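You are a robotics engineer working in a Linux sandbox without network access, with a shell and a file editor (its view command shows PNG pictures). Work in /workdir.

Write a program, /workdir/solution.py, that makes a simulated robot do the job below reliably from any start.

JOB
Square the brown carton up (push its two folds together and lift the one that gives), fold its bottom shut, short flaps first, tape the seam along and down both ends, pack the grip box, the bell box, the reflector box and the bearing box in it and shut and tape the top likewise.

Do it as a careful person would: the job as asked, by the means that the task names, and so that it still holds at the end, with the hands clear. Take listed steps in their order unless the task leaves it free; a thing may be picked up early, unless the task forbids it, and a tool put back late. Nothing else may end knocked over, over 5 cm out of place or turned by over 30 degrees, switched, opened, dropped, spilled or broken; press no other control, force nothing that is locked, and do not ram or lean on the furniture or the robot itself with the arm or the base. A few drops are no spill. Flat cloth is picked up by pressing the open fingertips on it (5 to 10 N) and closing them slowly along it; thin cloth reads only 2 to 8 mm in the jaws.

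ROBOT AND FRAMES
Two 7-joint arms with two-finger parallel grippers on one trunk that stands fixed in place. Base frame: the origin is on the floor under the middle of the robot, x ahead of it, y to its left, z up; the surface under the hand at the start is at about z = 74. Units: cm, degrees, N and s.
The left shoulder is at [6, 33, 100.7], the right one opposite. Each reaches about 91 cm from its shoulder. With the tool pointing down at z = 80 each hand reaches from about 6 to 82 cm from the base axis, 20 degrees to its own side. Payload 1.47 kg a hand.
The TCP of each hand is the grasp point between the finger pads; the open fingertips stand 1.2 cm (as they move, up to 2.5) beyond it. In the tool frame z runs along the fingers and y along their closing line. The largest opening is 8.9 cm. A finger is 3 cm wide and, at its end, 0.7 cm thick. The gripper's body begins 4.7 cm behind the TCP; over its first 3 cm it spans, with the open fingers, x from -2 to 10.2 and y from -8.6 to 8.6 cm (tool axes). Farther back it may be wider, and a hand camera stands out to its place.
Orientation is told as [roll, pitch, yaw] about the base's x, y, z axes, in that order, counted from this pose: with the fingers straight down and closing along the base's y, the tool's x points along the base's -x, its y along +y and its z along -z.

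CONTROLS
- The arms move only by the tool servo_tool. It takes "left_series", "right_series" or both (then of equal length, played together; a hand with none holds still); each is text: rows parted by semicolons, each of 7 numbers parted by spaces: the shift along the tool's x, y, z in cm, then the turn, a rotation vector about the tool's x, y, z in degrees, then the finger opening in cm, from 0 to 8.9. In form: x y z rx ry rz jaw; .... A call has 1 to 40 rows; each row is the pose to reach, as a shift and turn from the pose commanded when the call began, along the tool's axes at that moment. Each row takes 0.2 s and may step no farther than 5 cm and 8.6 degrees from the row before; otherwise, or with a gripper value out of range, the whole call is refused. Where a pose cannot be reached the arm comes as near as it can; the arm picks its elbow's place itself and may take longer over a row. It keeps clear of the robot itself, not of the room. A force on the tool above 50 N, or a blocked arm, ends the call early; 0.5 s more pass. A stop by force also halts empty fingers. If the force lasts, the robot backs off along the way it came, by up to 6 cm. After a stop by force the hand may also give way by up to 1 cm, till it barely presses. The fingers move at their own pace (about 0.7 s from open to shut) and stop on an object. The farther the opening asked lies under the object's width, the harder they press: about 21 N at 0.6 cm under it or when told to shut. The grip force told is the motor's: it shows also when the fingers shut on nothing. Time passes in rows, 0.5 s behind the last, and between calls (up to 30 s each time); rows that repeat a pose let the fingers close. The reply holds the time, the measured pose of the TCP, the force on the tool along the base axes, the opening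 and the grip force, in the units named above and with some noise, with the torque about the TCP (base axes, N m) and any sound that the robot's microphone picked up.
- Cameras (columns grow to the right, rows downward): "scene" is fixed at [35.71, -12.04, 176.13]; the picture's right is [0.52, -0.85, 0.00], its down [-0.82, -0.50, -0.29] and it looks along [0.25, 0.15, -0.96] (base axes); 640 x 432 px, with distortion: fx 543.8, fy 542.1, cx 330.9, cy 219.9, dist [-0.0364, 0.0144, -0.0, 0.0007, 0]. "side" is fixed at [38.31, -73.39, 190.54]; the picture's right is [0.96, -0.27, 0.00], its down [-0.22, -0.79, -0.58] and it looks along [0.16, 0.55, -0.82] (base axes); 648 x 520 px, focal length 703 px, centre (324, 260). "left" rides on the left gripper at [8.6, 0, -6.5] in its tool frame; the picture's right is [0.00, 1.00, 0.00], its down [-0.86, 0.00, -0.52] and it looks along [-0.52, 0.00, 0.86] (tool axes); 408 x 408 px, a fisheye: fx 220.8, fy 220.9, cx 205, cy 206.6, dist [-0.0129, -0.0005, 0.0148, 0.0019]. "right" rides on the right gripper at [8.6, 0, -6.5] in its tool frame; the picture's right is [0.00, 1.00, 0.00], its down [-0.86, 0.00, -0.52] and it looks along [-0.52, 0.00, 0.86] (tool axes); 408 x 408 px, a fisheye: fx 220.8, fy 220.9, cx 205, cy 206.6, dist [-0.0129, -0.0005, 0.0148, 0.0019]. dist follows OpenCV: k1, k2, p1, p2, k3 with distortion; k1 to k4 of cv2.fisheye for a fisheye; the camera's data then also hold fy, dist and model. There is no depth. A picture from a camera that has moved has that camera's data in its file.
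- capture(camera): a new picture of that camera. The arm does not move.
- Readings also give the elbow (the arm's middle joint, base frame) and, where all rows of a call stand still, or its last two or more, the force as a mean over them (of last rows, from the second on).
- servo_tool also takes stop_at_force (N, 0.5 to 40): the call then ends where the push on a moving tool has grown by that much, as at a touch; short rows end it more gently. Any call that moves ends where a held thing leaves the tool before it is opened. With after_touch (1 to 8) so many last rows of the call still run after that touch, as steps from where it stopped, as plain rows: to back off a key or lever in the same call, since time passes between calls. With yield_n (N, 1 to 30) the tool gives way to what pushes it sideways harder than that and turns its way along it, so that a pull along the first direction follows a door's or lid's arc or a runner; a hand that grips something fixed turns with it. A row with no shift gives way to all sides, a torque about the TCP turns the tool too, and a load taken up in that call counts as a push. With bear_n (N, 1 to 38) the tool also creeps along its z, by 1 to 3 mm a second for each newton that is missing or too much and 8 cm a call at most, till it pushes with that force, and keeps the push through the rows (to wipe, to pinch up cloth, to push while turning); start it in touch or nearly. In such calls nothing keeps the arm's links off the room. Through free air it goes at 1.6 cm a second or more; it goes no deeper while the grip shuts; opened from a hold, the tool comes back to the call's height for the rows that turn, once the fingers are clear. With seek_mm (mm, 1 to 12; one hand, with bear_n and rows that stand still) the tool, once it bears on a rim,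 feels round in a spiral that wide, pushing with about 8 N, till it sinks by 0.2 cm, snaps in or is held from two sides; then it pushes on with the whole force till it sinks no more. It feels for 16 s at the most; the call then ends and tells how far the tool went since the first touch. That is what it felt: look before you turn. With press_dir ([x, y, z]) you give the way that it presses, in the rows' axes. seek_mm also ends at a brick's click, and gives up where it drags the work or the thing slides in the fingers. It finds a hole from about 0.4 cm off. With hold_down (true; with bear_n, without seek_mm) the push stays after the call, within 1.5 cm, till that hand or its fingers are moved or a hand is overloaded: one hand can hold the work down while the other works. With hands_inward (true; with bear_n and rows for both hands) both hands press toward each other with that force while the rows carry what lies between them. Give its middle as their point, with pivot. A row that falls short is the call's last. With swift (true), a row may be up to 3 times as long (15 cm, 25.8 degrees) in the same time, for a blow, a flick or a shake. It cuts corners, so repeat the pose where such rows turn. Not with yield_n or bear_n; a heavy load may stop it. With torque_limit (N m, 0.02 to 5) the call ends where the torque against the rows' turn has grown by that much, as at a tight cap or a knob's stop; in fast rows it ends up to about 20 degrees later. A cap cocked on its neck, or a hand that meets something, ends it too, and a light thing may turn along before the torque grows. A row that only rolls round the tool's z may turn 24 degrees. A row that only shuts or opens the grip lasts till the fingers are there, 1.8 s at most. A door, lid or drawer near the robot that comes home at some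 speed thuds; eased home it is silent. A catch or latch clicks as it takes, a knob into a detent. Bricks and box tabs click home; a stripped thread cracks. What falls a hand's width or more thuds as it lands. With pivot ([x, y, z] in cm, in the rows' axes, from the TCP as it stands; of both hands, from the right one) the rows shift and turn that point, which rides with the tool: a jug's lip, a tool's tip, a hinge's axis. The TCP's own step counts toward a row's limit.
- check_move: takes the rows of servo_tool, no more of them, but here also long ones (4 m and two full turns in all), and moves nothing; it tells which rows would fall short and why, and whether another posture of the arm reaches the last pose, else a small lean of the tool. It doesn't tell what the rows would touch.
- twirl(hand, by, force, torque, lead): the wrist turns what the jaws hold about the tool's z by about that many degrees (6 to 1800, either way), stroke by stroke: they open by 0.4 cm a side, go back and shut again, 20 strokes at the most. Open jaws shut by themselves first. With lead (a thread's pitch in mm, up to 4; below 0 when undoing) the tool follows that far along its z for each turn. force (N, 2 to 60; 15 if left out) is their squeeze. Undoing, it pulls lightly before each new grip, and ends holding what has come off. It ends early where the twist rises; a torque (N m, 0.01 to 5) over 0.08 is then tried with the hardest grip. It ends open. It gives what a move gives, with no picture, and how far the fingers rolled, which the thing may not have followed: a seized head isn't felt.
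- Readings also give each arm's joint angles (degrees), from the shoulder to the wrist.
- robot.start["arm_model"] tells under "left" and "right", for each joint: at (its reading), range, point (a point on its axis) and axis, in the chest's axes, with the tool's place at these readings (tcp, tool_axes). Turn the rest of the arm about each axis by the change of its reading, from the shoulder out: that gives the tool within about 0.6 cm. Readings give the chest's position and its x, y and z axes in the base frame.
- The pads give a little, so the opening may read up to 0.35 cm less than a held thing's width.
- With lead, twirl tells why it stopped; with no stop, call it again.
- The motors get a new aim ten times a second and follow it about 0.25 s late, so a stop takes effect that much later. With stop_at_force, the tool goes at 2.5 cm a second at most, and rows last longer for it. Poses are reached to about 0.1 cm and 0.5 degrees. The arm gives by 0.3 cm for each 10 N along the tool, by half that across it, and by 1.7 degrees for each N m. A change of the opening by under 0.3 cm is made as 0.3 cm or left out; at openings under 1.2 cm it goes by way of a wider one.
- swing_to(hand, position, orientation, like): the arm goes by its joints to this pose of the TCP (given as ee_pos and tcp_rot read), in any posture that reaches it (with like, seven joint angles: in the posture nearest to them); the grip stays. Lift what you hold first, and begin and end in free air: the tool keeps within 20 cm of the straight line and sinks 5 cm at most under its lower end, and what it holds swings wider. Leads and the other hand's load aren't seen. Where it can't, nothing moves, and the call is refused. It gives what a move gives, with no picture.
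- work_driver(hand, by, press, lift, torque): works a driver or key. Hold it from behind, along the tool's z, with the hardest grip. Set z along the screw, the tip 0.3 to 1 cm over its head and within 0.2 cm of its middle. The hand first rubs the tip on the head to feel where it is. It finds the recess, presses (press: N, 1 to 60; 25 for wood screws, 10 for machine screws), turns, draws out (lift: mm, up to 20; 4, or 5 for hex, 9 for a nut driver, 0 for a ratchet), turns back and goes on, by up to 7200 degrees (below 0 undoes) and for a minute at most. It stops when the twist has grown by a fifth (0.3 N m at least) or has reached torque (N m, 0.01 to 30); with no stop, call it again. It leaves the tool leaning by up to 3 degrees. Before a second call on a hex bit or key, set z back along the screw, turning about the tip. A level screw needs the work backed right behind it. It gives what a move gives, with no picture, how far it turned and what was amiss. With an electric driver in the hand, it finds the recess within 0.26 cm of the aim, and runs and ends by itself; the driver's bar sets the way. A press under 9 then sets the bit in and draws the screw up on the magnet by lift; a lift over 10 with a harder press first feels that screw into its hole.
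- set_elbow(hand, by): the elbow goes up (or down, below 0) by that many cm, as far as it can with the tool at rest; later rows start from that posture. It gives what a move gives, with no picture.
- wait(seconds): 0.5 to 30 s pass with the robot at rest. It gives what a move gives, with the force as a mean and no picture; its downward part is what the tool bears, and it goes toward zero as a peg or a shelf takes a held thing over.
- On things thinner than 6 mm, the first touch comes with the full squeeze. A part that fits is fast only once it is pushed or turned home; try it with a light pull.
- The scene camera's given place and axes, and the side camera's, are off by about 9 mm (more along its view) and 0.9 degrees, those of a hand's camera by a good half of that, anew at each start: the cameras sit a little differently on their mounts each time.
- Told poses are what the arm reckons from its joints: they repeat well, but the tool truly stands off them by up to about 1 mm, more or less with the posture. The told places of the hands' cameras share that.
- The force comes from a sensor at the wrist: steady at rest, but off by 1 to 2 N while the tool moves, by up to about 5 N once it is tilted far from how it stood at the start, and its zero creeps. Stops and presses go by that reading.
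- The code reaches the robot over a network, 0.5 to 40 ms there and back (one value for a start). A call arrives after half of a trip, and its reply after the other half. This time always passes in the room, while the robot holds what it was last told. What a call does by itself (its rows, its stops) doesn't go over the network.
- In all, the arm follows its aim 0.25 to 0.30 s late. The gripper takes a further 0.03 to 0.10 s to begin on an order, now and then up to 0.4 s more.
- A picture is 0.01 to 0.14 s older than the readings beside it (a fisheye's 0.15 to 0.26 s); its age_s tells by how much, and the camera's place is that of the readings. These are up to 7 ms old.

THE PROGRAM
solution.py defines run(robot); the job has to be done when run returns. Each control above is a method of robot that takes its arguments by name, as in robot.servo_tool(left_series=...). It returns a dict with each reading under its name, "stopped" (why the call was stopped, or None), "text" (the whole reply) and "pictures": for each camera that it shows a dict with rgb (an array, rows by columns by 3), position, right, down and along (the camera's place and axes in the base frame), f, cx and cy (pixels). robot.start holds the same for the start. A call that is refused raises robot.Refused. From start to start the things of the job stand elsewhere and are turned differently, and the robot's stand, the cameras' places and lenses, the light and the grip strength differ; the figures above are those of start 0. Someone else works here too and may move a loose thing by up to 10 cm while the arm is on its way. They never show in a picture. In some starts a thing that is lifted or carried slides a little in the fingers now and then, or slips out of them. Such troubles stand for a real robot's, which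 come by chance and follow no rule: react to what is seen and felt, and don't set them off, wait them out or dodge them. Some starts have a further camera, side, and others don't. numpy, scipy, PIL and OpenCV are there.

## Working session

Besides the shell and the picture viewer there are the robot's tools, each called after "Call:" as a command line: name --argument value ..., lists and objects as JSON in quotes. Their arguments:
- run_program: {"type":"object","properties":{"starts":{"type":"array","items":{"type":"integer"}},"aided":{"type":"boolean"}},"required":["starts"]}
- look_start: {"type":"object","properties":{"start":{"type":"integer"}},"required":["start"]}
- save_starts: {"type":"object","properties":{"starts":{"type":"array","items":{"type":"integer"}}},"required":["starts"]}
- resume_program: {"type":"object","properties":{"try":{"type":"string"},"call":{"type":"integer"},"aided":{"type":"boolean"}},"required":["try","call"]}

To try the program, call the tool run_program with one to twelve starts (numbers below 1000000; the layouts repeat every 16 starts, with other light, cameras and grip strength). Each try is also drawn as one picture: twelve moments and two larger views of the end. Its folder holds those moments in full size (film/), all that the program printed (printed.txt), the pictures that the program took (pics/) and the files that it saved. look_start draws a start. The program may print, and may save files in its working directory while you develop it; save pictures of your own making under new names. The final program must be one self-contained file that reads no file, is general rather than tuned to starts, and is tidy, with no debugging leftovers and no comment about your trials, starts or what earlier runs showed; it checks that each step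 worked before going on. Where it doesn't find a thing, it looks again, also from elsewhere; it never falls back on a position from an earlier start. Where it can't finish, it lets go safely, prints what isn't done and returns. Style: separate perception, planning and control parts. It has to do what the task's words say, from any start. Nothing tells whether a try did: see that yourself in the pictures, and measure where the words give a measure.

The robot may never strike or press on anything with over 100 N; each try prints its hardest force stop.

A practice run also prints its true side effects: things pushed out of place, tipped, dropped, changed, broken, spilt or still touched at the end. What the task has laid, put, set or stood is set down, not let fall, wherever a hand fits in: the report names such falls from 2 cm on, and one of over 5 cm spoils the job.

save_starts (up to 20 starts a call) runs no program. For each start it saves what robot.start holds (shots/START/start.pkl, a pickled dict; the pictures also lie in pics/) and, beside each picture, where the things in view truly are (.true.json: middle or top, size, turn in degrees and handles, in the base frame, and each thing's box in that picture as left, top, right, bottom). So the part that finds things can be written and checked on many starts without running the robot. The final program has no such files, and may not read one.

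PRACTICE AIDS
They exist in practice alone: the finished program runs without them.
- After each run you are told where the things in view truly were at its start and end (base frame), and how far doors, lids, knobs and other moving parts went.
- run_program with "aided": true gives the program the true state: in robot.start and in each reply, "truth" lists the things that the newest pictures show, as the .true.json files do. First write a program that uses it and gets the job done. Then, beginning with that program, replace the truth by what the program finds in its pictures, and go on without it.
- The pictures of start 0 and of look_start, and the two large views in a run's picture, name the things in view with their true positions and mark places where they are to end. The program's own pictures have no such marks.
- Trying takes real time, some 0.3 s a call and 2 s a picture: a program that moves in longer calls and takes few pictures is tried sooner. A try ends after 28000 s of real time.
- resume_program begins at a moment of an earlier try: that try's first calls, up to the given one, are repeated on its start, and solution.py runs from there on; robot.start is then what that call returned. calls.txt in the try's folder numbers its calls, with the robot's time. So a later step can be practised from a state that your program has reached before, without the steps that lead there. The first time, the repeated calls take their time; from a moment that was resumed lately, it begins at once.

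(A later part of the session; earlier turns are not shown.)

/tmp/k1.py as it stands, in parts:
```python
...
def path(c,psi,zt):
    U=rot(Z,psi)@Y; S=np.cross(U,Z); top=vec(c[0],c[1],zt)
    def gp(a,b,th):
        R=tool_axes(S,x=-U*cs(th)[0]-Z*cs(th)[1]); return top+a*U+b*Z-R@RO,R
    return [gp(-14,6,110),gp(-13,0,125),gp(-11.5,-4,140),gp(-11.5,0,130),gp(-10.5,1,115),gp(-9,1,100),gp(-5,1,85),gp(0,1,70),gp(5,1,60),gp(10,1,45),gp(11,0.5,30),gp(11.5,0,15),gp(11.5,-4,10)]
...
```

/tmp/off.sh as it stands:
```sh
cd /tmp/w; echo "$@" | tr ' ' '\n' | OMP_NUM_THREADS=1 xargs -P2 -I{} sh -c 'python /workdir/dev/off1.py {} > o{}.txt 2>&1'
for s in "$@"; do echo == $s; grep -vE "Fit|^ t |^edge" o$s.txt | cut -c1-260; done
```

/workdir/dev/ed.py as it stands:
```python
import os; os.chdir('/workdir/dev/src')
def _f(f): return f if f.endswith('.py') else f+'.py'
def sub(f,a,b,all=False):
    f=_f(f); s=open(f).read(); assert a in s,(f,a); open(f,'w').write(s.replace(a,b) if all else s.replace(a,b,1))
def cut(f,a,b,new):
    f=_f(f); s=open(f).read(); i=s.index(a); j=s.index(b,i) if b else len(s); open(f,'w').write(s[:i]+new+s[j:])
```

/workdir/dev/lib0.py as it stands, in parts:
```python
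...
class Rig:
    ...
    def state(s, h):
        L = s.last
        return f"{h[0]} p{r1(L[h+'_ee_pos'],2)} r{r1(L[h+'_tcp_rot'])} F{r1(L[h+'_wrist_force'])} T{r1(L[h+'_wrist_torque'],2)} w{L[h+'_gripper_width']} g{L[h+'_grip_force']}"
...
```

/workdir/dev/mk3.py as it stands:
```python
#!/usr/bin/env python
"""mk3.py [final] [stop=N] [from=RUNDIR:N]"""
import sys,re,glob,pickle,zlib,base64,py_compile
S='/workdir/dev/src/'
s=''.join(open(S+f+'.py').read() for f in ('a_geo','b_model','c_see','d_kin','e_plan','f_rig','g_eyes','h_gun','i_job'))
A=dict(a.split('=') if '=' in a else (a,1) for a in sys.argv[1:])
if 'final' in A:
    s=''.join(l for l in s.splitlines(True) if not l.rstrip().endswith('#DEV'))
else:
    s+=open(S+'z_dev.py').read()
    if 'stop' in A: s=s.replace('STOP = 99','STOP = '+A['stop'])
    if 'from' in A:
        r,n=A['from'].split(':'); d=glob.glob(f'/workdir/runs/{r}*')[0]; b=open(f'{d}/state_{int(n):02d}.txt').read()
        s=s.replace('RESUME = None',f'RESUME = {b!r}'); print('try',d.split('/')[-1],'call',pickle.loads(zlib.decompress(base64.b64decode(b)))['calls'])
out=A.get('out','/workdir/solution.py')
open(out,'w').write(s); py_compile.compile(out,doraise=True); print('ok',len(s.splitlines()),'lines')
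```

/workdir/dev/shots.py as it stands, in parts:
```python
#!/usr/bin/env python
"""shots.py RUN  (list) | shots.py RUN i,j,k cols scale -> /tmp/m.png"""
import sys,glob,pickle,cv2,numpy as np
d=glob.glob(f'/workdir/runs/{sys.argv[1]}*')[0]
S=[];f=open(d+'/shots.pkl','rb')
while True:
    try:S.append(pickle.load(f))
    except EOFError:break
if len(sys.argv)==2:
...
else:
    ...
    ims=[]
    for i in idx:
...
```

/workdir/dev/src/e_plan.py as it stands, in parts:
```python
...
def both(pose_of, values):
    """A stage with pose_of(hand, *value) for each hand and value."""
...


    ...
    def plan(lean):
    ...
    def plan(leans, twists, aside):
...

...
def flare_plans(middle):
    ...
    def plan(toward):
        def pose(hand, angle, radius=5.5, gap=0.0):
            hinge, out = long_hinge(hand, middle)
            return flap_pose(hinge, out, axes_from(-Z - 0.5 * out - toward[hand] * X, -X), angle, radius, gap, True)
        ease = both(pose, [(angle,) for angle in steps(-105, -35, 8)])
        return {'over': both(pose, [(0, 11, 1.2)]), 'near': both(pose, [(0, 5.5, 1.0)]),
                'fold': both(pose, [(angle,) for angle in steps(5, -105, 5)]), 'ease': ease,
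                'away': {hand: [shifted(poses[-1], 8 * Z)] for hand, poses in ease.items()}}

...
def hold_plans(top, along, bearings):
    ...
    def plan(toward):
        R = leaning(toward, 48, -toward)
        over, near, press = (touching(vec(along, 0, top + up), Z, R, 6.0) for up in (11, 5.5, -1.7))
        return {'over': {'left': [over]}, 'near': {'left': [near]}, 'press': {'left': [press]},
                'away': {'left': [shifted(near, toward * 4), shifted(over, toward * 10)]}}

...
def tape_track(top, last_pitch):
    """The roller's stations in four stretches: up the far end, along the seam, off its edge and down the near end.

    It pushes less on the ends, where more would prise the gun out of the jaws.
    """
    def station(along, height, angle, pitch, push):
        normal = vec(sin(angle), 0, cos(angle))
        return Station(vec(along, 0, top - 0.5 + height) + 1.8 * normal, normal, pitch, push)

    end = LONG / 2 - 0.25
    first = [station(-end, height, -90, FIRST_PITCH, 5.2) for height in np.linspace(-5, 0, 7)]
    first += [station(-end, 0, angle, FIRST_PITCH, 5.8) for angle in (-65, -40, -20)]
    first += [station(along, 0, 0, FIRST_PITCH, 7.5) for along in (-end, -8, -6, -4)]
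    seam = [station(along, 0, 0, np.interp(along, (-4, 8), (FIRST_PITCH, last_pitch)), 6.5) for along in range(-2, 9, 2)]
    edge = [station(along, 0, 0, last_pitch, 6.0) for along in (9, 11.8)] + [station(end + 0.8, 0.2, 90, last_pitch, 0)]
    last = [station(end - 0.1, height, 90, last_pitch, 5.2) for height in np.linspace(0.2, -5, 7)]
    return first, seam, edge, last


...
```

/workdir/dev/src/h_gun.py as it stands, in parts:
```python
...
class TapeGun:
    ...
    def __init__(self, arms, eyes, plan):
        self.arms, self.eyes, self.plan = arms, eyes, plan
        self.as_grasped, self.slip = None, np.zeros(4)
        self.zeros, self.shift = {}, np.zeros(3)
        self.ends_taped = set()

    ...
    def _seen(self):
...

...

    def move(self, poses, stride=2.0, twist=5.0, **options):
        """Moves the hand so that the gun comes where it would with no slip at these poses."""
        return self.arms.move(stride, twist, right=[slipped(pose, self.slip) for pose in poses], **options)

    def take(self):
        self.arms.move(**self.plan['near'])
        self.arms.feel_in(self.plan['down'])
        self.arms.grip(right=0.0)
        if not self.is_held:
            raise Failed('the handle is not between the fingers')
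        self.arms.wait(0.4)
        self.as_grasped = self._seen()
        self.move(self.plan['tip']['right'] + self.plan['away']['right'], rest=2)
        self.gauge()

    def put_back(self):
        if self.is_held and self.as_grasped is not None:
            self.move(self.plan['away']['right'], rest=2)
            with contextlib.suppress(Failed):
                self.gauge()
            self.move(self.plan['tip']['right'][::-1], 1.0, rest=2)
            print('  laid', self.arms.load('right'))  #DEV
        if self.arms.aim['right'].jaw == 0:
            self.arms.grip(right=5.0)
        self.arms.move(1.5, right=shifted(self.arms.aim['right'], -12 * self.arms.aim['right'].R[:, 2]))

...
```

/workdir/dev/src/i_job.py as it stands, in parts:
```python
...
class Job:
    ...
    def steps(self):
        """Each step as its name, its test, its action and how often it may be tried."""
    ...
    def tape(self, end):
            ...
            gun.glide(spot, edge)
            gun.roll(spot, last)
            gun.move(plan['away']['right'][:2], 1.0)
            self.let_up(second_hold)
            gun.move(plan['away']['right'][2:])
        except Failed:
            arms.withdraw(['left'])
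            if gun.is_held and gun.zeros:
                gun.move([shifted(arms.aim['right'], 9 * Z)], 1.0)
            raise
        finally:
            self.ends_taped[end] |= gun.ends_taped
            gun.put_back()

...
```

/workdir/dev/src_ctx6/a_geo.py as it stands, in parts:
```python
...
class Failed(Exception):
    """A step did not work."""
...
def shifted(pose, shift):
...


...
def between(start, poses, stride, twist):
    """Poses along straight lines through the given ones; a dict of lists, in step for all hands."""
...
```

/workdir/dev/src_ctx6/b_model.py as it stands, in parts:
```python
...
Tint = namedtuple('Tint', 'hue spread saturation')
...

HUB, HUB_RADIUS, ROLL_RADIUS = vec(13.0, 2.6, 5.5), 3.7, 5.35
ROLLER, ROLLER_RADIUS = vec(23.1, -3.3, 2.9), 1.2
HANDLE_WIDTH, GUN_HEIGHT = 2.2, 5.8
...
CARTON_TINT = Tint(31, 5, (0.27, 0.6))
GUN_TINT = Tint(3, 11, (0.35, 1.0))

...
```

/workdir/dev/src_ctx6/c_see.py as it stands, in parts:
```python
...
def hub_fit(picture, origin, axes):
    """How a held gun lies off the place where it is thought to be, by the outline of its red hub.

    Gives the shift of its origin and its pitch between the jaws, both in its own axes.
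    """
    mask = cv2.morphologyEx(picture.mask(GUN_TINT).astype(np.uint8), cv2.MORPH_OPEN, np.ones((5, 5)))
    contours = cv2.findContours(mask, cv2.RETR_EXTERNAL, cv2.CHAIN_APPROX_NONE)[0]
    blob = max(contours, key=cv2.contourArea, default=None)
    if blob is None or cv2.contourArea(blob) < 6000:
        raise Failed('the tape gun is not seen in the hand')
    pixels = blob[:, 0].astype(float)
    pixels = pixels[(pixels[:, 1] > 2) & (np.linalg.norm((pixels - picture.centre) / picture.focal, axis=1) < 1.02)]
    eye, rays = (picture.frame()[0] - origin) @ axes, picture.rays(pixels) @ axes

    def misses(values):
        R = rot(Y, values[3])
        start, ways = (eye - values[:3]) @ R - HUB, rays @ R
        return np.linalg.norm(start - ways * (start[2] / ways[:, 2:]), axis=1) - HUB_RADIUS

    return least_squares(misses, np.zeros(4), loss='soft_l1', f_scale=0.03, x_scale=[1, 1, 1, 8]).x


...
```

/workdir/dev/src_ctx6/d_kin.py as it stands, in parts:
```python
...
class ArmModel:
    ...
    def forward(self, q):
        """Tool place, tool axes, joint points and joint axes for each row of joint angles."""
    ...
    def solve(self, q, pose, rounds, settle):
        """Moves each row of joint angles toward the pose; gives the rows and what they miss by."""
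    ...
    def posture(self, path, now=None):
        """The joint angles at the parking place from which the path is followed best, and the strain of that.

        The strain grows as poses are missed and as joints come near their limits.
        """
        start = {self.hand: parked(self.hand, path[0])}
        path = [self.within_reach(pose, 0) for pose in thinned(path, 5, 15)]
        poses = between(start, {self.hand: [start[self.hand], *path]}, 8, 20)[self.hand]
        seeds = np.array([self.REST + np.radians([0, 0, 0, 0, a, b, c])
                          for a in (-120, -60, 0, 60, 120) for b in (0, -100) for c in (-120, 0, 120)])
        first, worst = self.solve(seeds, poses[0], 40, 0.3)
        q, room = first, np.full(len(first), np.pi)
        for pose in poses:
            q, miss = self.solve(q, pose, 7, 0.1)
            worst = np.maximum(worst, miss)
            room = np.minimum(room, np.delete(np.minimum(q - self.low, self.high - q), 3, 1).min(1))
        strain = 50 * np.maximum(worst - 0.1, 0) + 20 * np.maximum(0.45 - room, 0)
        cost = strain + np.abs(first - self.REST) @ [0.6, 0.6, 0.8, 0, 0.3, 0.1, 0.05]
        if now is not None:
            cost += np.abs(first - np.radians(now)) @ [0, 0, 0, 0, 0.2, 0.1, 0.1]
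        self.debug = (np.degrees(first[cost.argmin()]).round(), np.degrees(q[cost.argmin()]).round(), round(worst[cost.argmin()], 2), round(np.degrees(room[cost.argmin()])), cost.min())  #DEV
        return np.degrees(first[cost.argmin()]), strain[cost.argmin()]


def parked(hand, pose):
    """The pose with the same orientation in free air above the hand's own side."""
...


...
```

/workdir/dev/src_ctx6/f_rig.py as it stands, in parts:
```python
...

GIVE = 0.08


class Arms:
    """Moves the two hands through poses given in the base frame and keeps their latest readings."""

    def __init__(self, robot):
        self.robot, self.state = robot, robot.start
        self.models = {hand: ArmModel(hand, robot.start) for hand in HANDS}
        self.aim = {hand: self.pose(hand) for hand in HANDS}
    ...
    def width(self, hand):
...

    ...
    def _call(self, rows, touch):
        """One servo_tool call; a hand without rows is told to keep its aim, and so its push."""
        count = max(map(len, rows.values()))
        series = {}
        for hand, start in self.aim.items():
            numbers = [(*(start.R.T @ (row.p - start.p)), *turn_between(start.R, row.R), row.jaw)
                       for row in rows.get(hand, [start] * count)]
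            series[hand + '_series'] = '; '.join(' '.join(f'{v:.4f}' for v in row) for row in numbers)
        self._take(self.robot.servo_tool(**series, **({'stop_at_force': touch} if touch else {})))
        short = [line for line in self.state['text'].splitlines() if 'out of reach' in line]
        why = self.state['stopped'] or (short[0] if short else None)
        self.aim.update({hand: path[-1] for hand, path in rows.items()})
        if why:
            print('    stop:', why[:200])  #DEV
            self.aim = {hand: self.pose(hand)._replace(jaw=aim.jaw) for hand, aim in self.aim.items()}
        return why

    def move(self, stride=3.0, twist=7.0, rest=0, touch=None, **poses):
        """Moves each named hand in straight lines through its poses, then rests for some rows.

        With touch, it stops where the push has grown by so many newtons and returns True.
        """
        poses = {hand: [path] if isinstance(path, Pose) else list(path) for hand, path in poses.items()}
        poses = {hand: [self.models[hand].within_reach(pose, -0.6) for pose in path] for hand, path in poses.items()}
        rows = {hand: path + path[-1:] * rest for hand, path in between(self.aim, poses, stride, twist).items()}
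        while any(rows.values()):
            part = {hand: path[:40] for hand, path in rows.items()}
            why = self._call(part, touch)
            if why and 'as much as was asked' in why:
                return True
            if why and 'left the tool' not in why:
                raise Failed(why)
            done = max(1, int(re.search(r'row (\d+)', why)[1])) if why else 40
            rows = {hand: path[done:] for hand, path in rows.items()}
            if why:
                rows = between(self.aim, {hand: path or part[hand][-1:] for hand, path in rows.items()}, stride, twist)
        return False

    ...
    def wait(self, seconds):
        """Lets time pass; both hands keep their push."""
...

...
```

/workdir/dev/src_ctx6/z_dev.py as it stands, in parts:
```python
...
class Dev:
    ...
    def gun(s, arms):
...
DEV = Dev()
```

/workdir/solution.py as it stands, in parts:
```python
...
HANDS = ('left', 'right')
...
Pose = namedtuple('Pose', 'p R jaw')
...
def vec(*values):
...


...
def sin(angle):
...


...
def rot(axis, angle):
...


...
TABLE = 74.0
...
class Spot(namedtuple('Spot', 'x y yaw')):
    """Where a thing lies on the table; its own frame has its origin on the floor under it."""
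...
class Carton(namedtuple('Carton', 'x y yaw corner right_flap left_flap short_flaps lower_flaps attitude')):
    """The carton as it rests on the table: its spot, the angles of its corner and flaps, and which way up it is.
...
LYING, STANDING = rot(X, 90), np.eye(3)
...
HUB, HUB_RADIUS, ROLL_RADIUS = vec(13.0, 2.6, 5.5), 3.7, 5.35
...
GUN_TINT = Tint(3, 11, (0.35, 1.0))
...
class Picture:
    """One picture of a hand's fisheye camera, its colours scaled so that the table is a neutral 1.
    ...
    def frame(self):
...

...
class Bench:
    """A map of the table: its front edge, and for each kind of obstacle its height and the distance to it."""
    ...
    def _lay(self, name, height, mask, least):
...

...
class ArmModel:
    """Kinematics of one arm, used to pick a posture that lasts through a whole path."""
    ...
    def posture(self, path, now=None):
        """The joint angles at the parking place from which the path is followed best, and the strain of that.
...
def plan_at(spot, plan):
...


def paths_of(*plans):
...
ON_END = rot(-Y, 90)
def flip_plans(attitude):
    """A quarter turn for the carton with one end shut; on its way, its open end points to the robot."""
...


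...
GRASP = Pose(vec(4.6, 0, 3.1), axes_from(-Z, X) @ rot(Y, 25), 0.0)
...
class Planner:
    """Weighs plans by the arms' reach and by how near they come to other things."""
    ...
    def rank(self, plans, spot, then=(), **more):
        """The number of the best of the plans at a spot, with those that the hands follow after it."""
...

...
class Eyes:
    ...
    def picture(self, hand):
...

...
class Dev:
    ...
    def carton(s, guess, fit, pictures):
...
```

```bash
cd /workdir; sed -n '86,135p' runs/036_start16/printed.txt | grep roll | cut -c1-110 | awk 'NR<=11 || NR>=24'; ls runs/036_start16 | head -20 | tr '\n' ' '; sed -n '352,362p;383,392p' runs/036_start16/calls.txt | cut -c1-260; python dev/shots.py 036 | tr '\n' ';' | cut -c1-900
```

```text
    roll [-11.6  85.5] 72 F [-8.2 -0.2  0.7] n 8.2 shift [-0.3  0. ] w 2.24 0 L [-3.2  0.  14.5] at [-11.78   
    roll [-11.6  86.3] 72 F [-3.3  0.3 -0.1] n 3.3 shift [-0.73  0.  ] w 2.24 0 L [-1.6 -0.3 13.8] at [-11.65 
    roll [-11.6  86.3] 72 F [-5.9  0.1 -0.4] n 5.9 shift [-0.46  0.  ] w 2.24 0 L [-2.3  0.  14.3] at [-11.64 
    roll [-11.6  87.2] 72 F [-3.7  0.4  0. ] n 3.7 shift [-0.55  0.  ] w 2.24 0 L [-1.9  0.  14.1] at [-11.43 
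    roll [-11.6  87.2] 72 F [-5.3  0.1 -0.1] n 5.3 shift [-0.34  0.  ] w 2.24 0 L [-2.   0.1 14.2] at [-11.47 
    roll [-11.6  88. ] 72 F [-3.7  0.  -0.1] n 3.7 shift [-0.35  0.  ] w 2.24 0 L [-2.   0.1 14.1] at [-11.29 
    roll [-11.6  88. ] 72 F [-4.5  0.6  0.8] n 4.5 shift [-0.14 -0.  ] w 2.24 0 L [-1.9  0.  14.1] at [-11.25 
    roll [-11.6  88.8] 72 F [-4.7  0.7 -0.2] n 4.7 shift [-0.04 -0.  ] w 2.24 1 L [-2.   0.  14.1] at [-11.24 
    roll [-11.6  89.7] 72 F [-5.4  0.3 -0.2] n 5.4 shift [ 0.04 -0.  ] w 2.24 1 L [-2.1  0.  14.1] at [-11.2  
    roll [-11.6  90.5] 72 F [-5.2  0.4 -0.4] n 5.2 shift [ 0. -0.] w 2.24 0 L [-2.2  0.  14.2] at [-11.23   0.
    roll [-11.4  91.3] 72 F [-4.   0.4  1.9] n 4.4 shift [ 0. -0.] w 2.24 1 L [-1.9  0.  14. ] at [-10.92   0.
    roll [ 8.  92.3] 34 F [ 0.2 -0.2  7. ] n 7.0 shift [0.   0.24] w 2.2 1 L [-0.1 -0.3  0. ] at [ 8.26 -0.06 
    roll [11.5 90.7] 34 F [ 7.2 -0.4  2.1] n 7.2 shift [0.3  0.29] w 2.24 0 L [ 0.8  0.6 14.6] at [11.65 -0.19
    roll [11.5 89.8] 34 F [ 4.  -0.3  0.7] n 4.0 shift [0.46 0.29] w 2.24 0 L [ 0.4  0.7 14.8] at [11.66 -0.08
    roll [11.5 89.8] 34 F [ 4.5 -0.4  0.4] n 4.5 shift [0.37 0.29] w 2.24 0 L [ 0.5  0.7 14.8] at [11.66 -0.08
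    roll [11.5 89. ] 34 F [5.1 0.  0.2] n 5.1 shift [0.32 0.29] w 2.24 0 L [ 0.5  0.7 14.9] at [11.67 -0.1  89
    roll [11.5 88.1] 34 F [ 5.4 -0.   0.5] n 5.4 shift [0.31 0.29] w 2.24 0 L [ 0.5  0.8 14.9] at [11.65 -0.11
    roll [11.5 87.2] 34 F [ 5.5 -0.   0.6] n 5.5 shift [0.33 0.29] w 2.24 0 L [ 0.4  0.8 14.9] at [11.64 -0.14
    roll [11.5 86.4] 34 F [ 5.1 -0.2  0.5] n 5.1 shift [0.36 0.29] w 2.24 0 L [ 0.4  0.8 14.9] at [11.64 -0.02
    roll [11.5 85.5] 34 F [ 5.7 -0.2  0.7] n 5.7 shift [0.35 0.29] w 2.24 0 L [ 0.4  0.8 14.8] at [11.61 -0.03
bench.png calls.txt film film.png fit_0024.jpg fit_0044.jpg fit_0064.jpg fit_0086.jpg fit_0104.jpg fit_0123.jpg fit_0138.jpg fit_0156.jpg fit_0238.jpg fit_0303.jpg fit_0367.jpg fit_0396.jpg pics printed.txt shots.pkl solution.py 352 753.9 s servo_tool
353 757.0 s servo_tool
354 762.0 s servo_tool
355 762.8 s servo_tool
356 769.0 s servo_tool
357 770.9 s servo_tool
358 773.2 s servo_tool
359 773.3 s capture
360 775.0 s servo_tool
361 779.9 s servo_tool
362 781.2 s servo_tool
383 818.4 s servo_tool
384 819.5 s servo_tool
385 819.5 s capture
386 825.1 s servo_tool
387 825.8 s servo_tool
388 827.8 s servo_tool
389 829.9 s servo_tool
390 829.9 s capture
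391 833.4 s servo_tool
392 835.3 s swing_to
0:5l 1:6r 2:11l 3:13l 4:15l 5:20r 6:22r 7:24r 8:29l 9:30r 10:43l 11:44r 12:49l 13:50r 14:63l 15:64r 16:69l 17:70r 18:85l 19:86r 20:91l 21:92r 22:103l 23:104r 24:109l 25:110r 26:122l 27:123r 28:127r 29:137l 30:138r 31:143l 32:144r 33:155l 34:156r 35:160r 36:165r 37:170r 38:172r 39:174l 40:177r 41:231r 42:239l 43:240r 44:244l 45:248l 46:253l 47:254r 48:268l 49:269r 50:274l 51:275r 52:289l 53:290r 54:295l 55:296r 56:308l 57:309r 58:314l 59:315r 60:327l 61:328r 62:333l 63:334r 64:346l 65:347r;
```

```bash
cd /workdir; cat dev/shots.py; ls runs/036_start16/pics | tail -30 | tr '\n' ' '
```

```text
#!/usr/bin/env python
"""shots.py RUN  (list) | shots.py RUN i,j,k cols scale -> /tmp/m.png"""
import sys,glob,pickle,cv2,numpy as np
d=glob.glob(f'/workdir/runs/{sys.argv[1]}*')[0]
S=[];f=open(d+'/shots.pkl','rb')
while True:
    try:S.append(pickle.load(f))
    except EOFError:break
if len(sys.argv)==2:
    print(' '.join(f'{i}:{s[0]}{s[1][0]}' for i,s in enumerate(S)))
else:
    idx=[int(i) for i in sys.argv[2].split(',')];cols=int(sys.argv[3]);sc=float(sys.argv[4])
    ims=[]
    for i in idx:
        im=cv2.imdecode(S[i][2]['rgb'],1);im=cv2.resize(im,None,fx=sc,fy=sc,interpolation=cv2.INTER_CUBIC)
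        cv2.putText(im,f'{i}:{S[i][0]}{S[i][1][0]}',(5,18),0,0.55,(0,255,255),1);ims.append(im)
    while len(ims)%cols:ims.append(np.zeros_like(ims[0]))
    cv2.imwrite('/tmp/m.png',np.vstack([np.hstack(ims[i:i+cols]) for i in range(0,len(ims),cols)]))
358_right.json 358_right.png 364_right.json 364_right.png 366_right.json 366_right.png 368_left.json 368_left.png 371_right.json 371_right.png 408_scene.json 408_scene.png 415_left.json 415_left.png 416_right.json 416_right.png 420_right.json 420_right.png 424_right.json 424_right.png 429_right.json 429_right.png 435_right.json 435_right.png 440_scene.json 440_scene.png 445_left.json 445_left.png 446_right.json 446_right.png 
```

```bash
cd /workdir; for s in 17 18 19; do echo "## $s"; grep -E "roll \[11.5|slip|Trying to tape" runs/036_start$s/printed.txt | sed 's/shift.*w / w /; s/L \[.*\] at/at/' | cut -c1-140 | awk '!/roll/ || c++%2==0'; done; grep -B4 "Trying to tape" runs/036_start18/printed.txt | head -3 | cut -c1-150; python dev/shots.py 036_start16 | tr ' ' '\n' | sed -n '34,48p' | tr '\n' ' '; python dev/shots.py 036_start16 37,38 2 1
```

```text
## 17
  slip [ 0.13 -0.   -0.43 -1.55] grasp [-0.07  0.21 -0.14  0.44] TRUE handle [-0.2   0.06  2.8 ] centre [9.08 1.75 2.95] pitch -1.0
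  slip [ 0.12  0.   -0.38 -1.41] grasp [-0.07  0.21 -0.14  0.44] TRUE handle [-0.26 -0.    2.73] centre [9.02 1.7  2.89] pitch -1.0
    roll [11.5 90.7] 40 F [ 6.1 -1.1  0.9] n 6.1  w 2.24 1 at [11.56 -0.07 90.75]
    roll [11.5 89. ] 40 F [ 5.  -1.   0.3] n 5.0  w 2.24 1 at [11.57 -0.03 89.  ]
    roll [11.5 87.2] 40 F [ 5.2 -1.1  0.1] n 5.2  w 2.24 0 at [11.51 -0.05 87.25]
    roll [11.5 86.4] 40 F [ 4.6 -1.   0. ] n 4.6  w 2.24 1 at [11.53 -0.01 86.35]
  slip [ 0.21 -0.   -0.39 -1.7 ] grasp [-0.07  0.21 -0.14  0.44] TRUE handle [-0.2   0.08  2.77] centre [9.11 1.75 2.94] pitch -1.1
## 18
  slip [ 0.15 -0.   -0.32 -1.92] grasp [-0.09  0.14 -0.11  0.69] TRUE handle [-0.07  0.06  2.81] centre [9.28 1.7  2.93] pitch -0.7
  slip [ 0.23 -0.   -0.27 -1.73] grasp [-0.09  0.14 -0.11  0.69] TRUE handle [-0.1   0.06  2.8 ] centre [9.28 1.76 2.92] pitch -0.7
    roll [11.5 90.7] 40 F [ 3.9 -0.2  3.3] n 3.9  w 2.21 0 at [11.2  -0.19 91.34]
    roll [11.5 89.8] 40 F [ 9.7 -1.5 12.8] n 9.7  w 2.21 0 at [11.   -0.71 91.42]
  slip [ 0.16 -0.   -0.17 -0.09] grasp [-0.09  0.14 -0.11  0.69] TRUE handle [0.01 0.06 2.98] centre [9.36 1.73 2.86] pitch 0.7
  slip [ 0.12 -0.   -0.26 -0.86] grasp [-0.02  0.13 -0.06  0.51] TRUE handle [0.01 0.02 2.9 ] centre [9.43 1.75 2.9 ] pitch -0.0
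  slip [ 0.16 -0.   -0.2  -0.62] grasp [-0.02  0.13 -0.06  0.51] TRUE handle [0.01 0.03 2.87] centre [9.29 1.74 2.9 ] pitch -0.2
    roll [11.5 90.7] 34 F [ 4.8 -0.2  2.3] n 4.8  w 2.21 1 at [11.51 -0.06 91.08]
    roll [11.5 89.8] 34 F [4.3 0.1 0.3] n 4.3  w 2.24 0 at [11.47 -0.05 89.94]
    roll [11.5 89. ] 34 F [4.3 0.1 0.4] n 4.3  w 2.24 1 at [11.38 -0.   89.07]
    roll [11.5 88.1] 34 F [ 4.5 -0.2  0.7] n 4.5  w 2.27 0 at [11.34 -0.02 88.21]
    roll [11.5 86.4] 34 F [ 4.6 -0.3  0.7] n 4.6  w 2.27 0 at [11.32 -0.01 86.51]
  slip [ 0.42 -0.   -0.23 -0.26] grasp [-0.02  0.13 -0.06  0.51] TRUE handle [0.34 0.06 3.05] centre [9.67 1.73 2.85] pitch 1.2
## 19
  slip [-0.08 -0.    0.11  1.06] grasp [-0.08  0.12 -0.1   0.68] TRUE handle [-0.09  0.07  2.98] centre [9.25 1.74 2.81] pitch 1.0
  slip [ 0.02 -0.    0.2   1.09] grasp [-0.08  0.12 -0.1   0.68] TRUE handle [-0.09  0.1   2.95] centre [9.28 1.76 2.85] pitch 0.6
    roll [11.5 90.7] 34 F [ 5.4 -0.3  1.7] n 5.4  w 2.25 1 at [11.48 -0.21 91.03]
    roll [11.5 89.8] 34 F [ 5.  -0.6  0.9] n 5.0  w 2.25 0 at [11.44 -0.25 89.98]
    roll [11.5 88.1] 34 F [ 5.3 -0.3  0.6] n 5.3  w 2.27 0 at [11.38 -0.2  88.35]
    roll [11.5 86.4] 34 F [ 4.6 -0.5  0.5] n 4.6  w 2.27 1 at [11.34 -0.17 86.6 ]
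  slip [ 0.   -0.    0.16  1.57] grasp [-0.08  0.12 -0.1   0.68] TRUE handle [0.02 0.07 3.03] centre [9.4  1.69 2.82] pitch 1.3
  slip [-0.11 -0.    0.16  1.39] grasp [ 0.02  0.12 -0.08  0.46] TRUE handle [-0.04  0.07  2.93] centre [9.39 1.75 2.83] pitch 0.6
  slip [ 0.01 -0.    0.17  1.37] grasp [ 0.02  0.12 -0.08  0.46] TRUE handle [-0.03  0.07  2.93] centre [9.36 1.78 2.85] pitch 0.5
    roll [11.5 83.9] 40 F [5.4 0.8 1.9] n 5.4  w 2.25 1 at [11.43 -0.12 84.21]
    roll [11.5 83.1] 40 F [4.9 0.7 0.6] n 4.9  w 2.25 0 at [11.43 -0.13 83.31]
    roll [11.5 81.3] 40 F [5.3 0.6 1.1] n 5.3  w 2.27 0 at [11.33 -0.11 81.53]
    roll [11.5 79.6] 40 F [4.3 0.3 0.3] n 4.3  w 2.27 1 at [11.28 -0.11 79.81]
    roll [11.5 78.7] 40 F [4.  0.4 0. ] n 4.0  w 2.27 1 at [11.23 -0.16 78.9 ]
  slip [-0.08 -0.    0.26  2.71] grasp [ 0.02  0.12 -0.08  0.46] TRUE handle [0.06 0.02 3.09] centre [9.48 1.73 2.74] pitch 2.2
    roll [11.5 89.8] 40 F [ 9.7 -1.5 12.8] n 9.7 shift [0.13 0.08] w 2.21 0 L [-1.2 -0.1 14. ] at [11.   -0.71 91.42]
    stop: stopped in row 2 (left hand): the held thing left the tool; the commanded pose is now the measured one
  slip [ 0.16 -0.   -0.17 -0.09] grasp [-0.09  0.14 -0.11  0.69] TRUE handle [0.01 0.06 2.98] centre [9.36 1.73 2.86] pitch 0.7
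33:155l 34:156r 35:160r 36:165r 37:170r 38:172r 39:174l 40:177r 41:229r 42:237l 43:238r 44:242r 45:247r 46:252r 47:254r 
```

View /tmp/m.png

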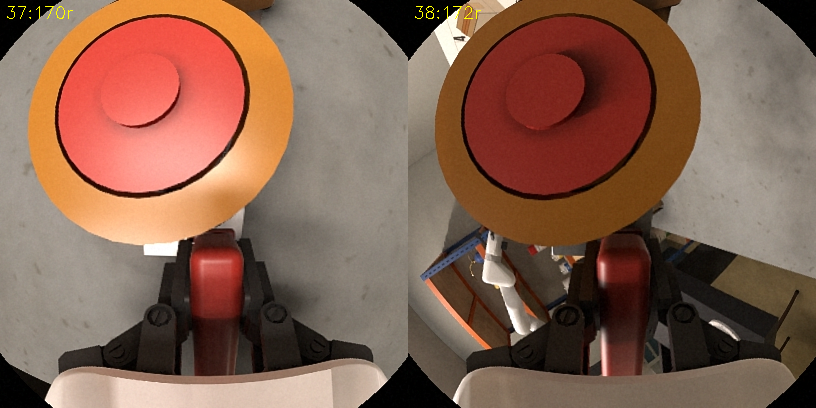

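```bash
cd /workdir; cat > dev/st.py <<'EOF'
"""load(run, n) -> (job-like namespace) from a saved state; needs a non-resume solution.py"""
import glob,pickle,zlib,base64,types
exec(open('/workdir/solution.py').read())
def load(run,n):
    d=glob.glob(f'/workdir/runs/{run}*')[0]; b=pickle.loads(zlib.decompress(base64.b64decode(open(f'{d}/state_{n:02d}.txt').read())))
    tup = lambda c: c and Carton(*c[:8], {0: STANDING, 1: LYING, 2: ON_END}[c[8]])
    B=Bench.__new__(Bench); B.ground = np.dstack([np.moveaxis(np.indices(B.SIZE), 0, -1) * B.CELL + B.CORNER, np.full(B.SIZE, TABLE)])
    B.edge, B.coloured, B.layers = b['edge'], b['coloured'], {}
    for k, (h, m) in b['layers'].items(): B._lay(k, h, m, 1)
    M={h:ArmModel(h,b['start']) for h in HANDS}
    return types.SimpleNamespace(b=b,carton=tup(b['carton']),bench=B,models=M,planner=Planner(M,B),spots={k:Spot(*v) for k,v in b['spots'].items()})
def shots(run):
    d=glob.glob(f'/workdir/runs/{run}*')[0]; S=[];f=open(d+'/shots.pkl','rb')
    while True:
        try:s=pickle.load(f)
        except EOFError:break
        s[2]['rgb']=cv2.imdecode(s[2]['rgb'],1)[...,::-1]; S.append(s)
    return S
EOF
cat > /tmp/t1.py <<'EOF'
exec(open('/workdir/dev/st.py').read())
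J=load('036_start17',7); m=J.models['left']; print(np.degrees([m.low,m.high]).round())
for att in (STANDING,ON_END):
    i=J.planner.rank(flip_plans(att),J.carton.spot); p=plan_at(J.carton.spot,flip_plans(att)[i])
    for h in HANDS: J.models[h].posture(paths_of(p)[h]); print(h,J.models[h].debug)
def hub2(picture, origin, axes):
    mask = cv2.morphologyEx(picture.mask(GUN_TINT._replace(saturation=(0.12,1))).astype(np.uint8), cv2.MORPH_OPEN, np.ones((5, 5)))
    contours = cv2.findContours(mask, cv2.RETR_EXTERNAL, cv2.CHAIN_APPROX_NONE)[0]
    blob = max(contours, key=cv2.contourArea, default=None)
    if blob is None or cv2.contourArea(blob) < 6000: return None
    pixels = blob[:, 0].astype(float)
    pixels = pixels[(pixels[:, 1] > 2) & (np.linalg.norm((pixels - picture.centre) / picture.focal, axis=1) < 1.02)]
    eye, rays = (picture.frame()[0] - origin) @ axes, picture.rays(pixels) @ axes
    def misses(values):
        R = rot(Y, values[3])
        start, ways = (eye - values[:3]) @ R - HUB, rays @ R
        return np.linalg.norm(start - ways * (start[2] / ways[:, 2:]), axis=1) - HUB_RADIUS
    r=least_squares(misses, np.zeros(4), loss='cauchy', f_scale=0.03, x_scale=[1, 1, 1, 8])
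    return r.x,(np.abs(r.fun)<0.06).mean()
for run in ('036_start16','036_start17','036_start18','036_start19'):
    for c,h,data,mount,pose,T in shots(run):
        if h!='right' or pose[2]>2.6 or pose[2]<1.8: continue
        hand=Pose(*pose); A=hand.R@GRASP.R.T; o=hand.p-A@GRASP.p; r=hub2(Picture(data,mount),o,A)
        if r is None: continue
        t=[t for t in T if t['name']=='red tape gun'][0]; a,b=(vec(*t['handles'][0])-o)@A,(vec(*t['centre'])-o)@A
        pt=-math.degrees(math.atan2(b[2]-a[2],b[0]-a[0])); v=r[0]
        print(run[-2:],c,v,round(r[1],2),'err x %.2f pitch %.1f side %.2f'%(v[0]+2.9*sin(v[3])-a[0],v[3]-pt,(v[2]-23*sin(v[3]))-(a[2]-2.9-23*sin(pt))))
EOF
python /tmp/t1.py
```

```text
[[-175. -116. -175.   -3. -175.  -95. -175.]
 [ 175.  118.  175.  181.  175.  178.  175.]]
  costs [ 7.3  7.4  1.2  1.2  0.7  0.7 22.2 22.3  2.4  2.5  1.2  1.3] chose 11 1.3
left (array([  58.,  -38.,  -38.,  136.,   26.,   -2., -126.]), array([-42.,  52.,  82., 120., -19.,  27., -27.]), np.float64(0.0), 27, np.float64(2.171345554728184))
right (array([ -5., -32.,  -5., 131.,  77.,  70.,   8.]), array([-11.,  40.,  -5.,  69.,  34., 108.,  66.]), np.float64(0.0), 70, np.float64(1.1344577597215908))
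  costs [ 7.   6.   3.1  1.1  3.   0.8 15.9 15.4  2.4  1.9  1.8  1.2] chose 11 1.5
left (array([  58.,  -38.,  -38.,  136.,   26.,   -2., -126.]), array([-41.,  56.,  79., 121., -25.,  24., -25.]), np.float64(0.0), 25, np.float64(2.442568300340774))
right (array([ -5., -32.,  -5., 131.,  77.,  70.,   8.]), array([-10.,  42.,  -5.,  71.,  34., 104.,  64.]), np.float64(0.0), 71, np.float64(1.1344577597215908))
16 170 [-0.    0.13 -0.3   0.17] 0.99 err x -0.06 pitch 0.2 side -0.35
16 172 [ 0.12  0.02 -0.53 -0.53] 0.91 err x 0.02 pitch 0.5 side -0.57
16 177 [ 0.18 -0.07 -0.38 -0.3 ] 0.83 err x 0.14 pitch -0.0 side -0.32
16 229 [ 0.18 -0.15 -0.51 -0.16] 0.95 err x 0.02 pitch 0.1 side -0.48
16 252 [ 0.    0.14 -0.21  0.01] 0.98 err x -0.04 pitch 0.2 side -0.32
16 254 [ 0.1   0.   -0.44  0.  ] 0.91 err x 0.08 pitch 0.2 side -0.46
16 259 [ 0.21 -0.05 -0.47 -0.44] 0.86 err x 0.20 pitch -0.0 side -0.40
16 291 [ 0.79 -0.03 -0.3  -0.39] 0.97 err x 0.05 pitch 0.3 side -0.44
16 317 [-0.02  0.15 -0.29  0.2 ] 0.99 err x -0.13 pitch 0.2 side -0.35
16 319 [ 0.01 -0.02 -0.5  -0.81] 0.9 err x -0.03 pitch -0.0 side -0.43
16 324 [ 0.08 -0.04 -0.28 -0.09] 0.84 err x 0.10 pitch 0.8 side -0.48
16 385 [ 0.15  0.12 -0.33 -0.18] 0.96 err x -0.01 pitch 0.0 side -0.30
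17 170 [-0.07  0.21 -0.15  0.39] 1.0 err x 0.09 pitch 0.5 side -0.37
17 172 [ 0.05  0.16 -0.52 -0.91] 0.94 err x 0.20 pitch 0.0 side -0.44
17 177 [ 0.04  0.23 -0.49 -0.85] 0.95 err x 0.26 pitch 0.1 side -0.38
17 231 [ 0.14  0.05 -0.51 -1.2 ] 0.95 err x 0.28 pitch -0.1 side -0.32
18 171 [-0.09  0.14 -0.1   0.73] 1.0 err x -0.01 pitch 0.7 side -0.36
18 173 [ 0.06  0.11 -0.41 -1.14] 0.98 err x 0.07 pitch -0.4 side -0.16
18 178 [ 0.14  0.06 -0.36 -0.92] 0.91 err x 0.19 pitch -0.2 side -0.18
18 226 [ 0.07  0.08 -0.28  0.62] 1.0 err x 0.09 pitch -0.1 side -0.33
18 252 [-0.02  0.13 -0.05  0.53] 1.0 err x -0.04 pitch 0.6 side -0.31
18 254 [ 0.1   0.12 -0.3  -0.28] 0.98 err x 0.08 pitch -0.3 side -0.19
18 259 [ 0.15  0.06 -0.24 -0.04] 0.94 err x 0.14 pitch 0.1 side -0.27
18 315 [ 0.4   0.07 -0.28  0.27] 1.0 err x 0.08 pitch -1.0 side -0.04
19 170 [-0.08  0.12 -0.13  0.58] 1.0 err x 0.08 pitch 0.6 side -0.34
19 172 [-0.16  0.05  0.02  1.82] 0.97 err x 0.02 pitch 0.8 side -0.37
19 177 [-0.07  0.06  0.07  1.68] 0.83 err x 0.11 pitch 1.1 side -0.40
19 228 [-0.09 -0.05  0.08  2.38] 0.97 err x 0.01 pitch 1.1 side -0.48
19 505 [ 0.03  0.12 -0.13  0.26] 1.0 err x 0.07 pitch 0.5 side -0.30
19 507 [-0.09  0.02  0.09  1.91] 0.96 err x 0.04 pitch 1.3 side -0.46
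19 512 [0.03 0.04 0.1  1.89] 0.82 err x 0.15 pitch 1.4 side -0.49
19 566 [-0.06 -0.04  0.19  3.21] 0.98 err x 0.04 pitch 1.0 side -0.42
```

```bash
cd /workdir; cat > /tmp/t2.py <<'EOF'
exec(open('/workdir/dev/st.py').read())
J=load('036_start17',7); m=J.models['left']
for j6 in (-60,0,30,70,120,170):
    q=m.REST.copy(); q[5]=np.radians(j6); ax=m.forward(q[None])[3][0]; print(j6,round(np.degrees(np.arccos(ax[4]@ax[6]))),end='; ')
print()
for i in (3,4,5,9,10,11):
    p=plan_at(J.carton.spot,flip_plans(STANDING)[i]); path=paths_of(p)['left']; q0,strain=m.posture(path)
    q=np.radians(q0)[None]; s={'left':parked('left',path[0])}; out=[]
    for pose in between(s,{'left':path},3,7)['left']:
        q,_=m.solve(q,pose,7,0.1); out.append(np.degrees(q[0]))
    out=np.array(out); print(i,round(strain,1),out.min(0).round(),out.max(0).round())
    if i==11: print(out[::5].round())
EOF
python /tmp/t2.py; for s in 17 18 19; do grep -A4 "=== 7" runs/036_start$s/printed.txt | grep -o "chose.*"; done;  grep -c . runs/036_start17/calls.txt; grep -B6 "joint 7" runs/036_start17/printed.txt | head -8 | cut -c1-120
```

```text
-60 60; 0 0; 30 30; 70 70; 120 120; 170 170; 
3 0.1 [ -11.  -11.   -2.   82. -109.  -69.  -74.] [ 34.  56.  40. 148.   1. -19.  91.]
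4 192.0 [-46. -11.  -2. 117. -86. -77.  97.] [ 35.  71.  82. 149.   4.  15. 175.]
5 2.8 [  -9.  -11.   -2.   91. -108.  -77.  -83.] [ 36.  51.  38. 149.   4. -20.  82.]
9 0.0 [ -30.  -14.   -3.  110. -100.  -66.  -86.] [ 40.  56.  66. 150.  34.  38.  16.]
10 1.9 [-39. -38. -44. 115. -22. -74.  78.] [ 67.  54.  77. 151.  23.  25. 150.]
11 0.0 [ -39.  -38.  -55.  115.  -23.  -73. -128.] [ 87.  54.  77. 151.  30.  25. -29.]
[[  61.  -38.  -38.  140.   29.   -7. -128.]
 [  85.  -26.  -52.  150.   17.  -35. -110.]
 [  64.   11.  -25.  147.   10.  -54.  -76.]
 [  51.   36.   -1.  135.   21.  -68.  -80.]
 [  45.   41.    7.  127.   23.  -65.  -83.]
 [  34.   24.   15.  132.   15.  -36.  -66.]
 [  -3.   26.   42.  128.  -19.  -11.  -32.]
 [ -23.   47.   64.  119.  -17.    9.  -34.]
 [ -31.   50.   69.  120.   -2.   17.  -45.]]
chose 11 1.3
chose 2 0.6
chose 11 2.2
353
     TRUE [54.2, -18.4, 90.1] 16.0 bbf=90 btf=1 bw=92 fbf=90 ftf=0 lbf=91 ltf=-0 lw=88 rbf=90 rtf=-0 rw=88
  cover 1.0
=== 7 turn the carton over: call 248 clock 562.3 cpu 29
  costs [ 7.3  7.4  1.2  1.2  0.7  0.7 22.2 22.3  2.4  2.5  1.2  1.3] chose 11 1.3
  confirm [ 0.1 -0.1  0.1] 0.7 73
    squeeze [-2.5  8.1 -0.1] [ 2.1 -8.2 -0.7]
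    stop: left hand out of reach, approached as far as the arm can: row 18 (row 18: joint 7 at its end (1 is at the shou
Trying to turn the carton over: left hand out of reach, approached as far as the arm can: row 18 (row 18: joint 7 at its
```

```bash
cd /workdir; python dev/shots.py 036_start19 | tr ' ' '\n' | sed -n '42,47p;$p' | tr '\n' ' '; n=$(python dev/shots.py 036_start19 | wc -w); python dev/shots.py 036_start19 44,45,$((n-2)),$((n-1)) 4 0.85
```

```text
41:228r 42:236l 43:237r 44:241l 45:245l 46:250l 108:583l 
```

View /tmp/m.png

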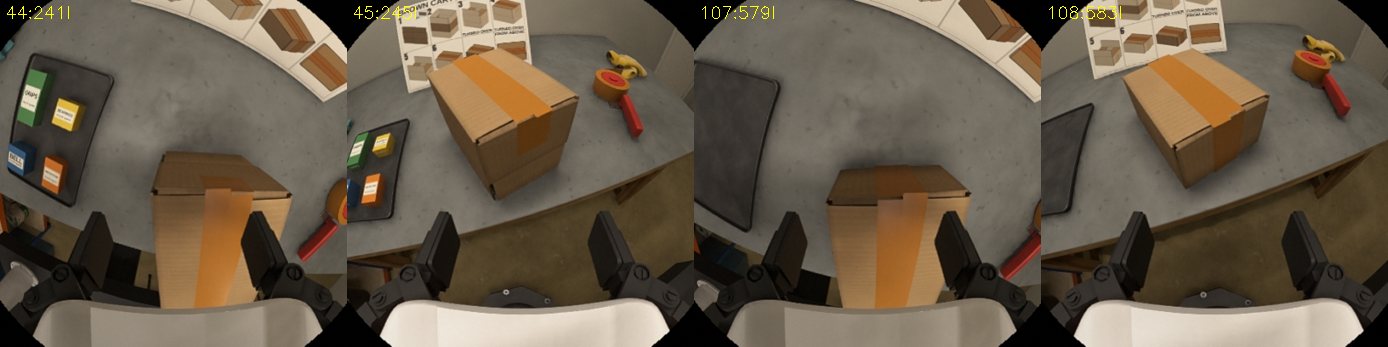

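```bash
cd /workdir; cat > /tmp/e2.py <<'EOF'
exec(open('/workdir/dev/ed.py').read())
sub('b_model' if 'HUB, HUB_RADIUS' in open('b_model.py').read() else 'a_geo', "vec(13.0, 2.6, 5.5), 3.7", "vec(13.0, 2.6, 5.2), 3.7")
sub('b_model', "GUN_TINT = Tint(3, 11, (0.35, 1.0))", "GUN_TINT, GLARING_GUN_TINT = Tint(3, 11, (0.35, 1.0)), Tint(3, 11, (0.12, 1.0))")
sub('c_see', "cv2.morphologyEx(picture.mask(GUN_TINT)", "cv2.morphologyEx(picture.mask(GLARING_GUN_TINT)")
sub('c_see', "    return least_squares(misses, np.zeros(4), loss='soft_l1', f_scale=0.03, x_scale=[1, 1, 1, 8]).x\n",
"""    fit = least_squares(misses, np.zeros(4), loss='soft_l1', f_scale=0.03, x_scale=[1, 1, 1, 8])
    fit = least_squares(misses, fit.x, loss='cauchy', f_scale=0.03, x_scale=[1, 1, 1, 8])
    if np.median(np.abs(fit.fun)) > 0.08:
        raise Failed('the tape gun is not seen clearly in the hand')
    return fit.x
""")
cut('h_gun', "        self.as_grasped, self.slip = None", "    def move(self", '''        self.slip, self.is_lifted = np.zeros(4), False
        self.zeros, self.shift = {}, np.zeros(3)
        self.ends_taped = set()

    @property
    def is_held(self):
        return self.arms.aim['right'].jaw == 0 and -0.6 < self.arms.width('right') - HANDLE_WIDTH < 1.5

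    def gauge(self):
        """Measures how the gun has slid and turned between the pads."""
        if not self.is_held:
            raise Failed('the tape gun has slipped out of the hand')
        picture, hand = self.eyes.picture('right'), self.arms.pose('right')
        axes = hand.R @ GRASP.R.T
        self.slip = hub_fit(picture, hand.p - axes @ GRASP.p, axes) * [1, 0, 1, 1]
        print('  slip', np.round(self.slip, 2), DEV.gun(self.arms))  #DEV

''')
sub('h_gun', """        self.arms.wait(0.4)
        self.as_grasped = self._seen()
""", """        self.is_lifted = True
""")
cut('h_gun', "        if self.is_held and self.as_grasped is not None:", "        if self.arms.aim['right'].jaw == 0:", '''        if self.is_held and self.is_lifted:
            self.move(self.plan['away']['right'], rest=2)
            with contextlib.suppress(Failed):
                self.gauge()
            if self.is_held:
                self.move(self.plan['tip']['right'][::-1], 1.0, rest=2)
                print('  laid', self.arms.load('right'))  #DEV
''')
sub('i_job', "gun.move([shifted(arms.aim['right'], 9 * Z)], 1.0)", "arms.move(1.0, right=shifted(arms.aim['right'], 9 * Z))")
sub('e_plan', "{'over': both(pose, [(0, 11, 1.2)]), 'near': both(pose, [(0, 5.5, 1.0)]),\n                'fold': both(pose, [(angle,) for angle in steps(5, -105, 5)])",
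              "{'over': both(pose, [(0, 11, 1.6)]), 'near': both(pose, [(0, 5.5, 2.3)]),\n                'fold': both(pose, [(angle,) for angle in steps(20, -105, 5)])")
sub('e_plan', "'away': {'left': [shifted(near, toward * 4), shifted(over, toward * 10)]}}", "'away': {'left': [shifted(near, toward * 3 - 2 * Y), shifted(over, toward * 3 - 10 * Y)]}}")
sub('e_plan', "[station(end + 0.8, 0.2, 90, last_pitch, 0)]", "[station(end + 0.9, -0.1, 90, last_pitch, 0)]")
sub('e_plan', "np.linspace(0.2, -5, 7)", "np.linspace(-0.3, -5.1, 7)")
sub('d_kin', """            room = np.minimum(room, np.delete(np.minimum(q - self.low, self.high - q), 3, 1).min(1))
""", """            room = np.minimum(room, np.delete(np.minimum(q - self.low, self.high - q), 3, 1).min(1))
            room = np.minimum(room, 2 * np.maximum(q[:, 5] * np.sign(first[:, 5]), 0))
""")
sub('d_kin', "The strain grows as poses are missed and as joints come near their limits.", "The strain grows as poses are missed, as joints come near their limits and as the wrist comes straight.")
sub('f_rig', """            if why and 'left the tool' not in why:
""", """            if why and not is_harmless(why):
""")
sub('f_rig', """GIVE = 0.08

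""", '''GIVE = 0.08


def is_harmless(why):
    """Whether a move may go on after it has ended early for this reason."""
    short = re.search(r'short by ([\\d.]+) cm and ([\\d.]+) degrees', why)
    return 'left the tool' in why or bool(short and float(short[1]) < 1.2 and float(short[2]) < 7)

''')
sub('f_rig', """            print('    stop:', why[:200])  #DEV
""", """            print('    stop:', why[:200], *([[self.state[h + '_joint angles'] for h in HANDS], self.state['text'][:700]] if short else []))  #DEV
""")
EOF
python /tmp/e2.py && python dev/mk3.py && sh /tmp/off.sh 7 4 5 10 8 2>&1 | grep -v "at \[\|push room\|spot \[" | cut -c1-150
```

```text
ok 2248 lines
== 7
  slide 12.1 over/l spare -0.1; near/l spare -0.2; press/l spare -0.3; slide/l spare -0.3
  open 10.1 down/l tray 0.5; down/l tray rim 0.5
  over 5.1 over/l spare 0.7; raise/l spare 0.4
  stand 25.8 loose/r spare 0.6; away/r spare -1.4
  short 12.2 away/l spare -0.8
  hold1 4.1 
  flip2 7.6 away/r spare 0.7
  grip box 10.0 
  bell box 5.8 
  reflector box 29.3 
  bearing box 3.7 
== 4
  slide 5.6 
  hold1 6.5 
  flip2 2.7 
  grip box 4.7 
  bell box 2.8 
  reflector box 7.3 
  bearing box 2.9 
== 5
  tape 2.6 
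  hold1 5.7 
  hold1 9.1 
  flip1 3.1 
  flip2 6.0 
  reflector box 9.9 
== 10
  open 9.2 
  over 9.1 
  stand 4.3 
  gun 2.7 
  hold1 3.1 
  gun 2.7 
  hold1 7.5 
  flip1 9.6 
  flip2 9.6 
  grip box 2.9 
  reflector box 6.0 
== 8
  reshort 3.2 
  gun 9.1 
  hold1 3.4 
  gun 9.1 
  grip box 3.1 
  reflector box 12.1 down/l tray rim 0.5
  short2 2.9 
```

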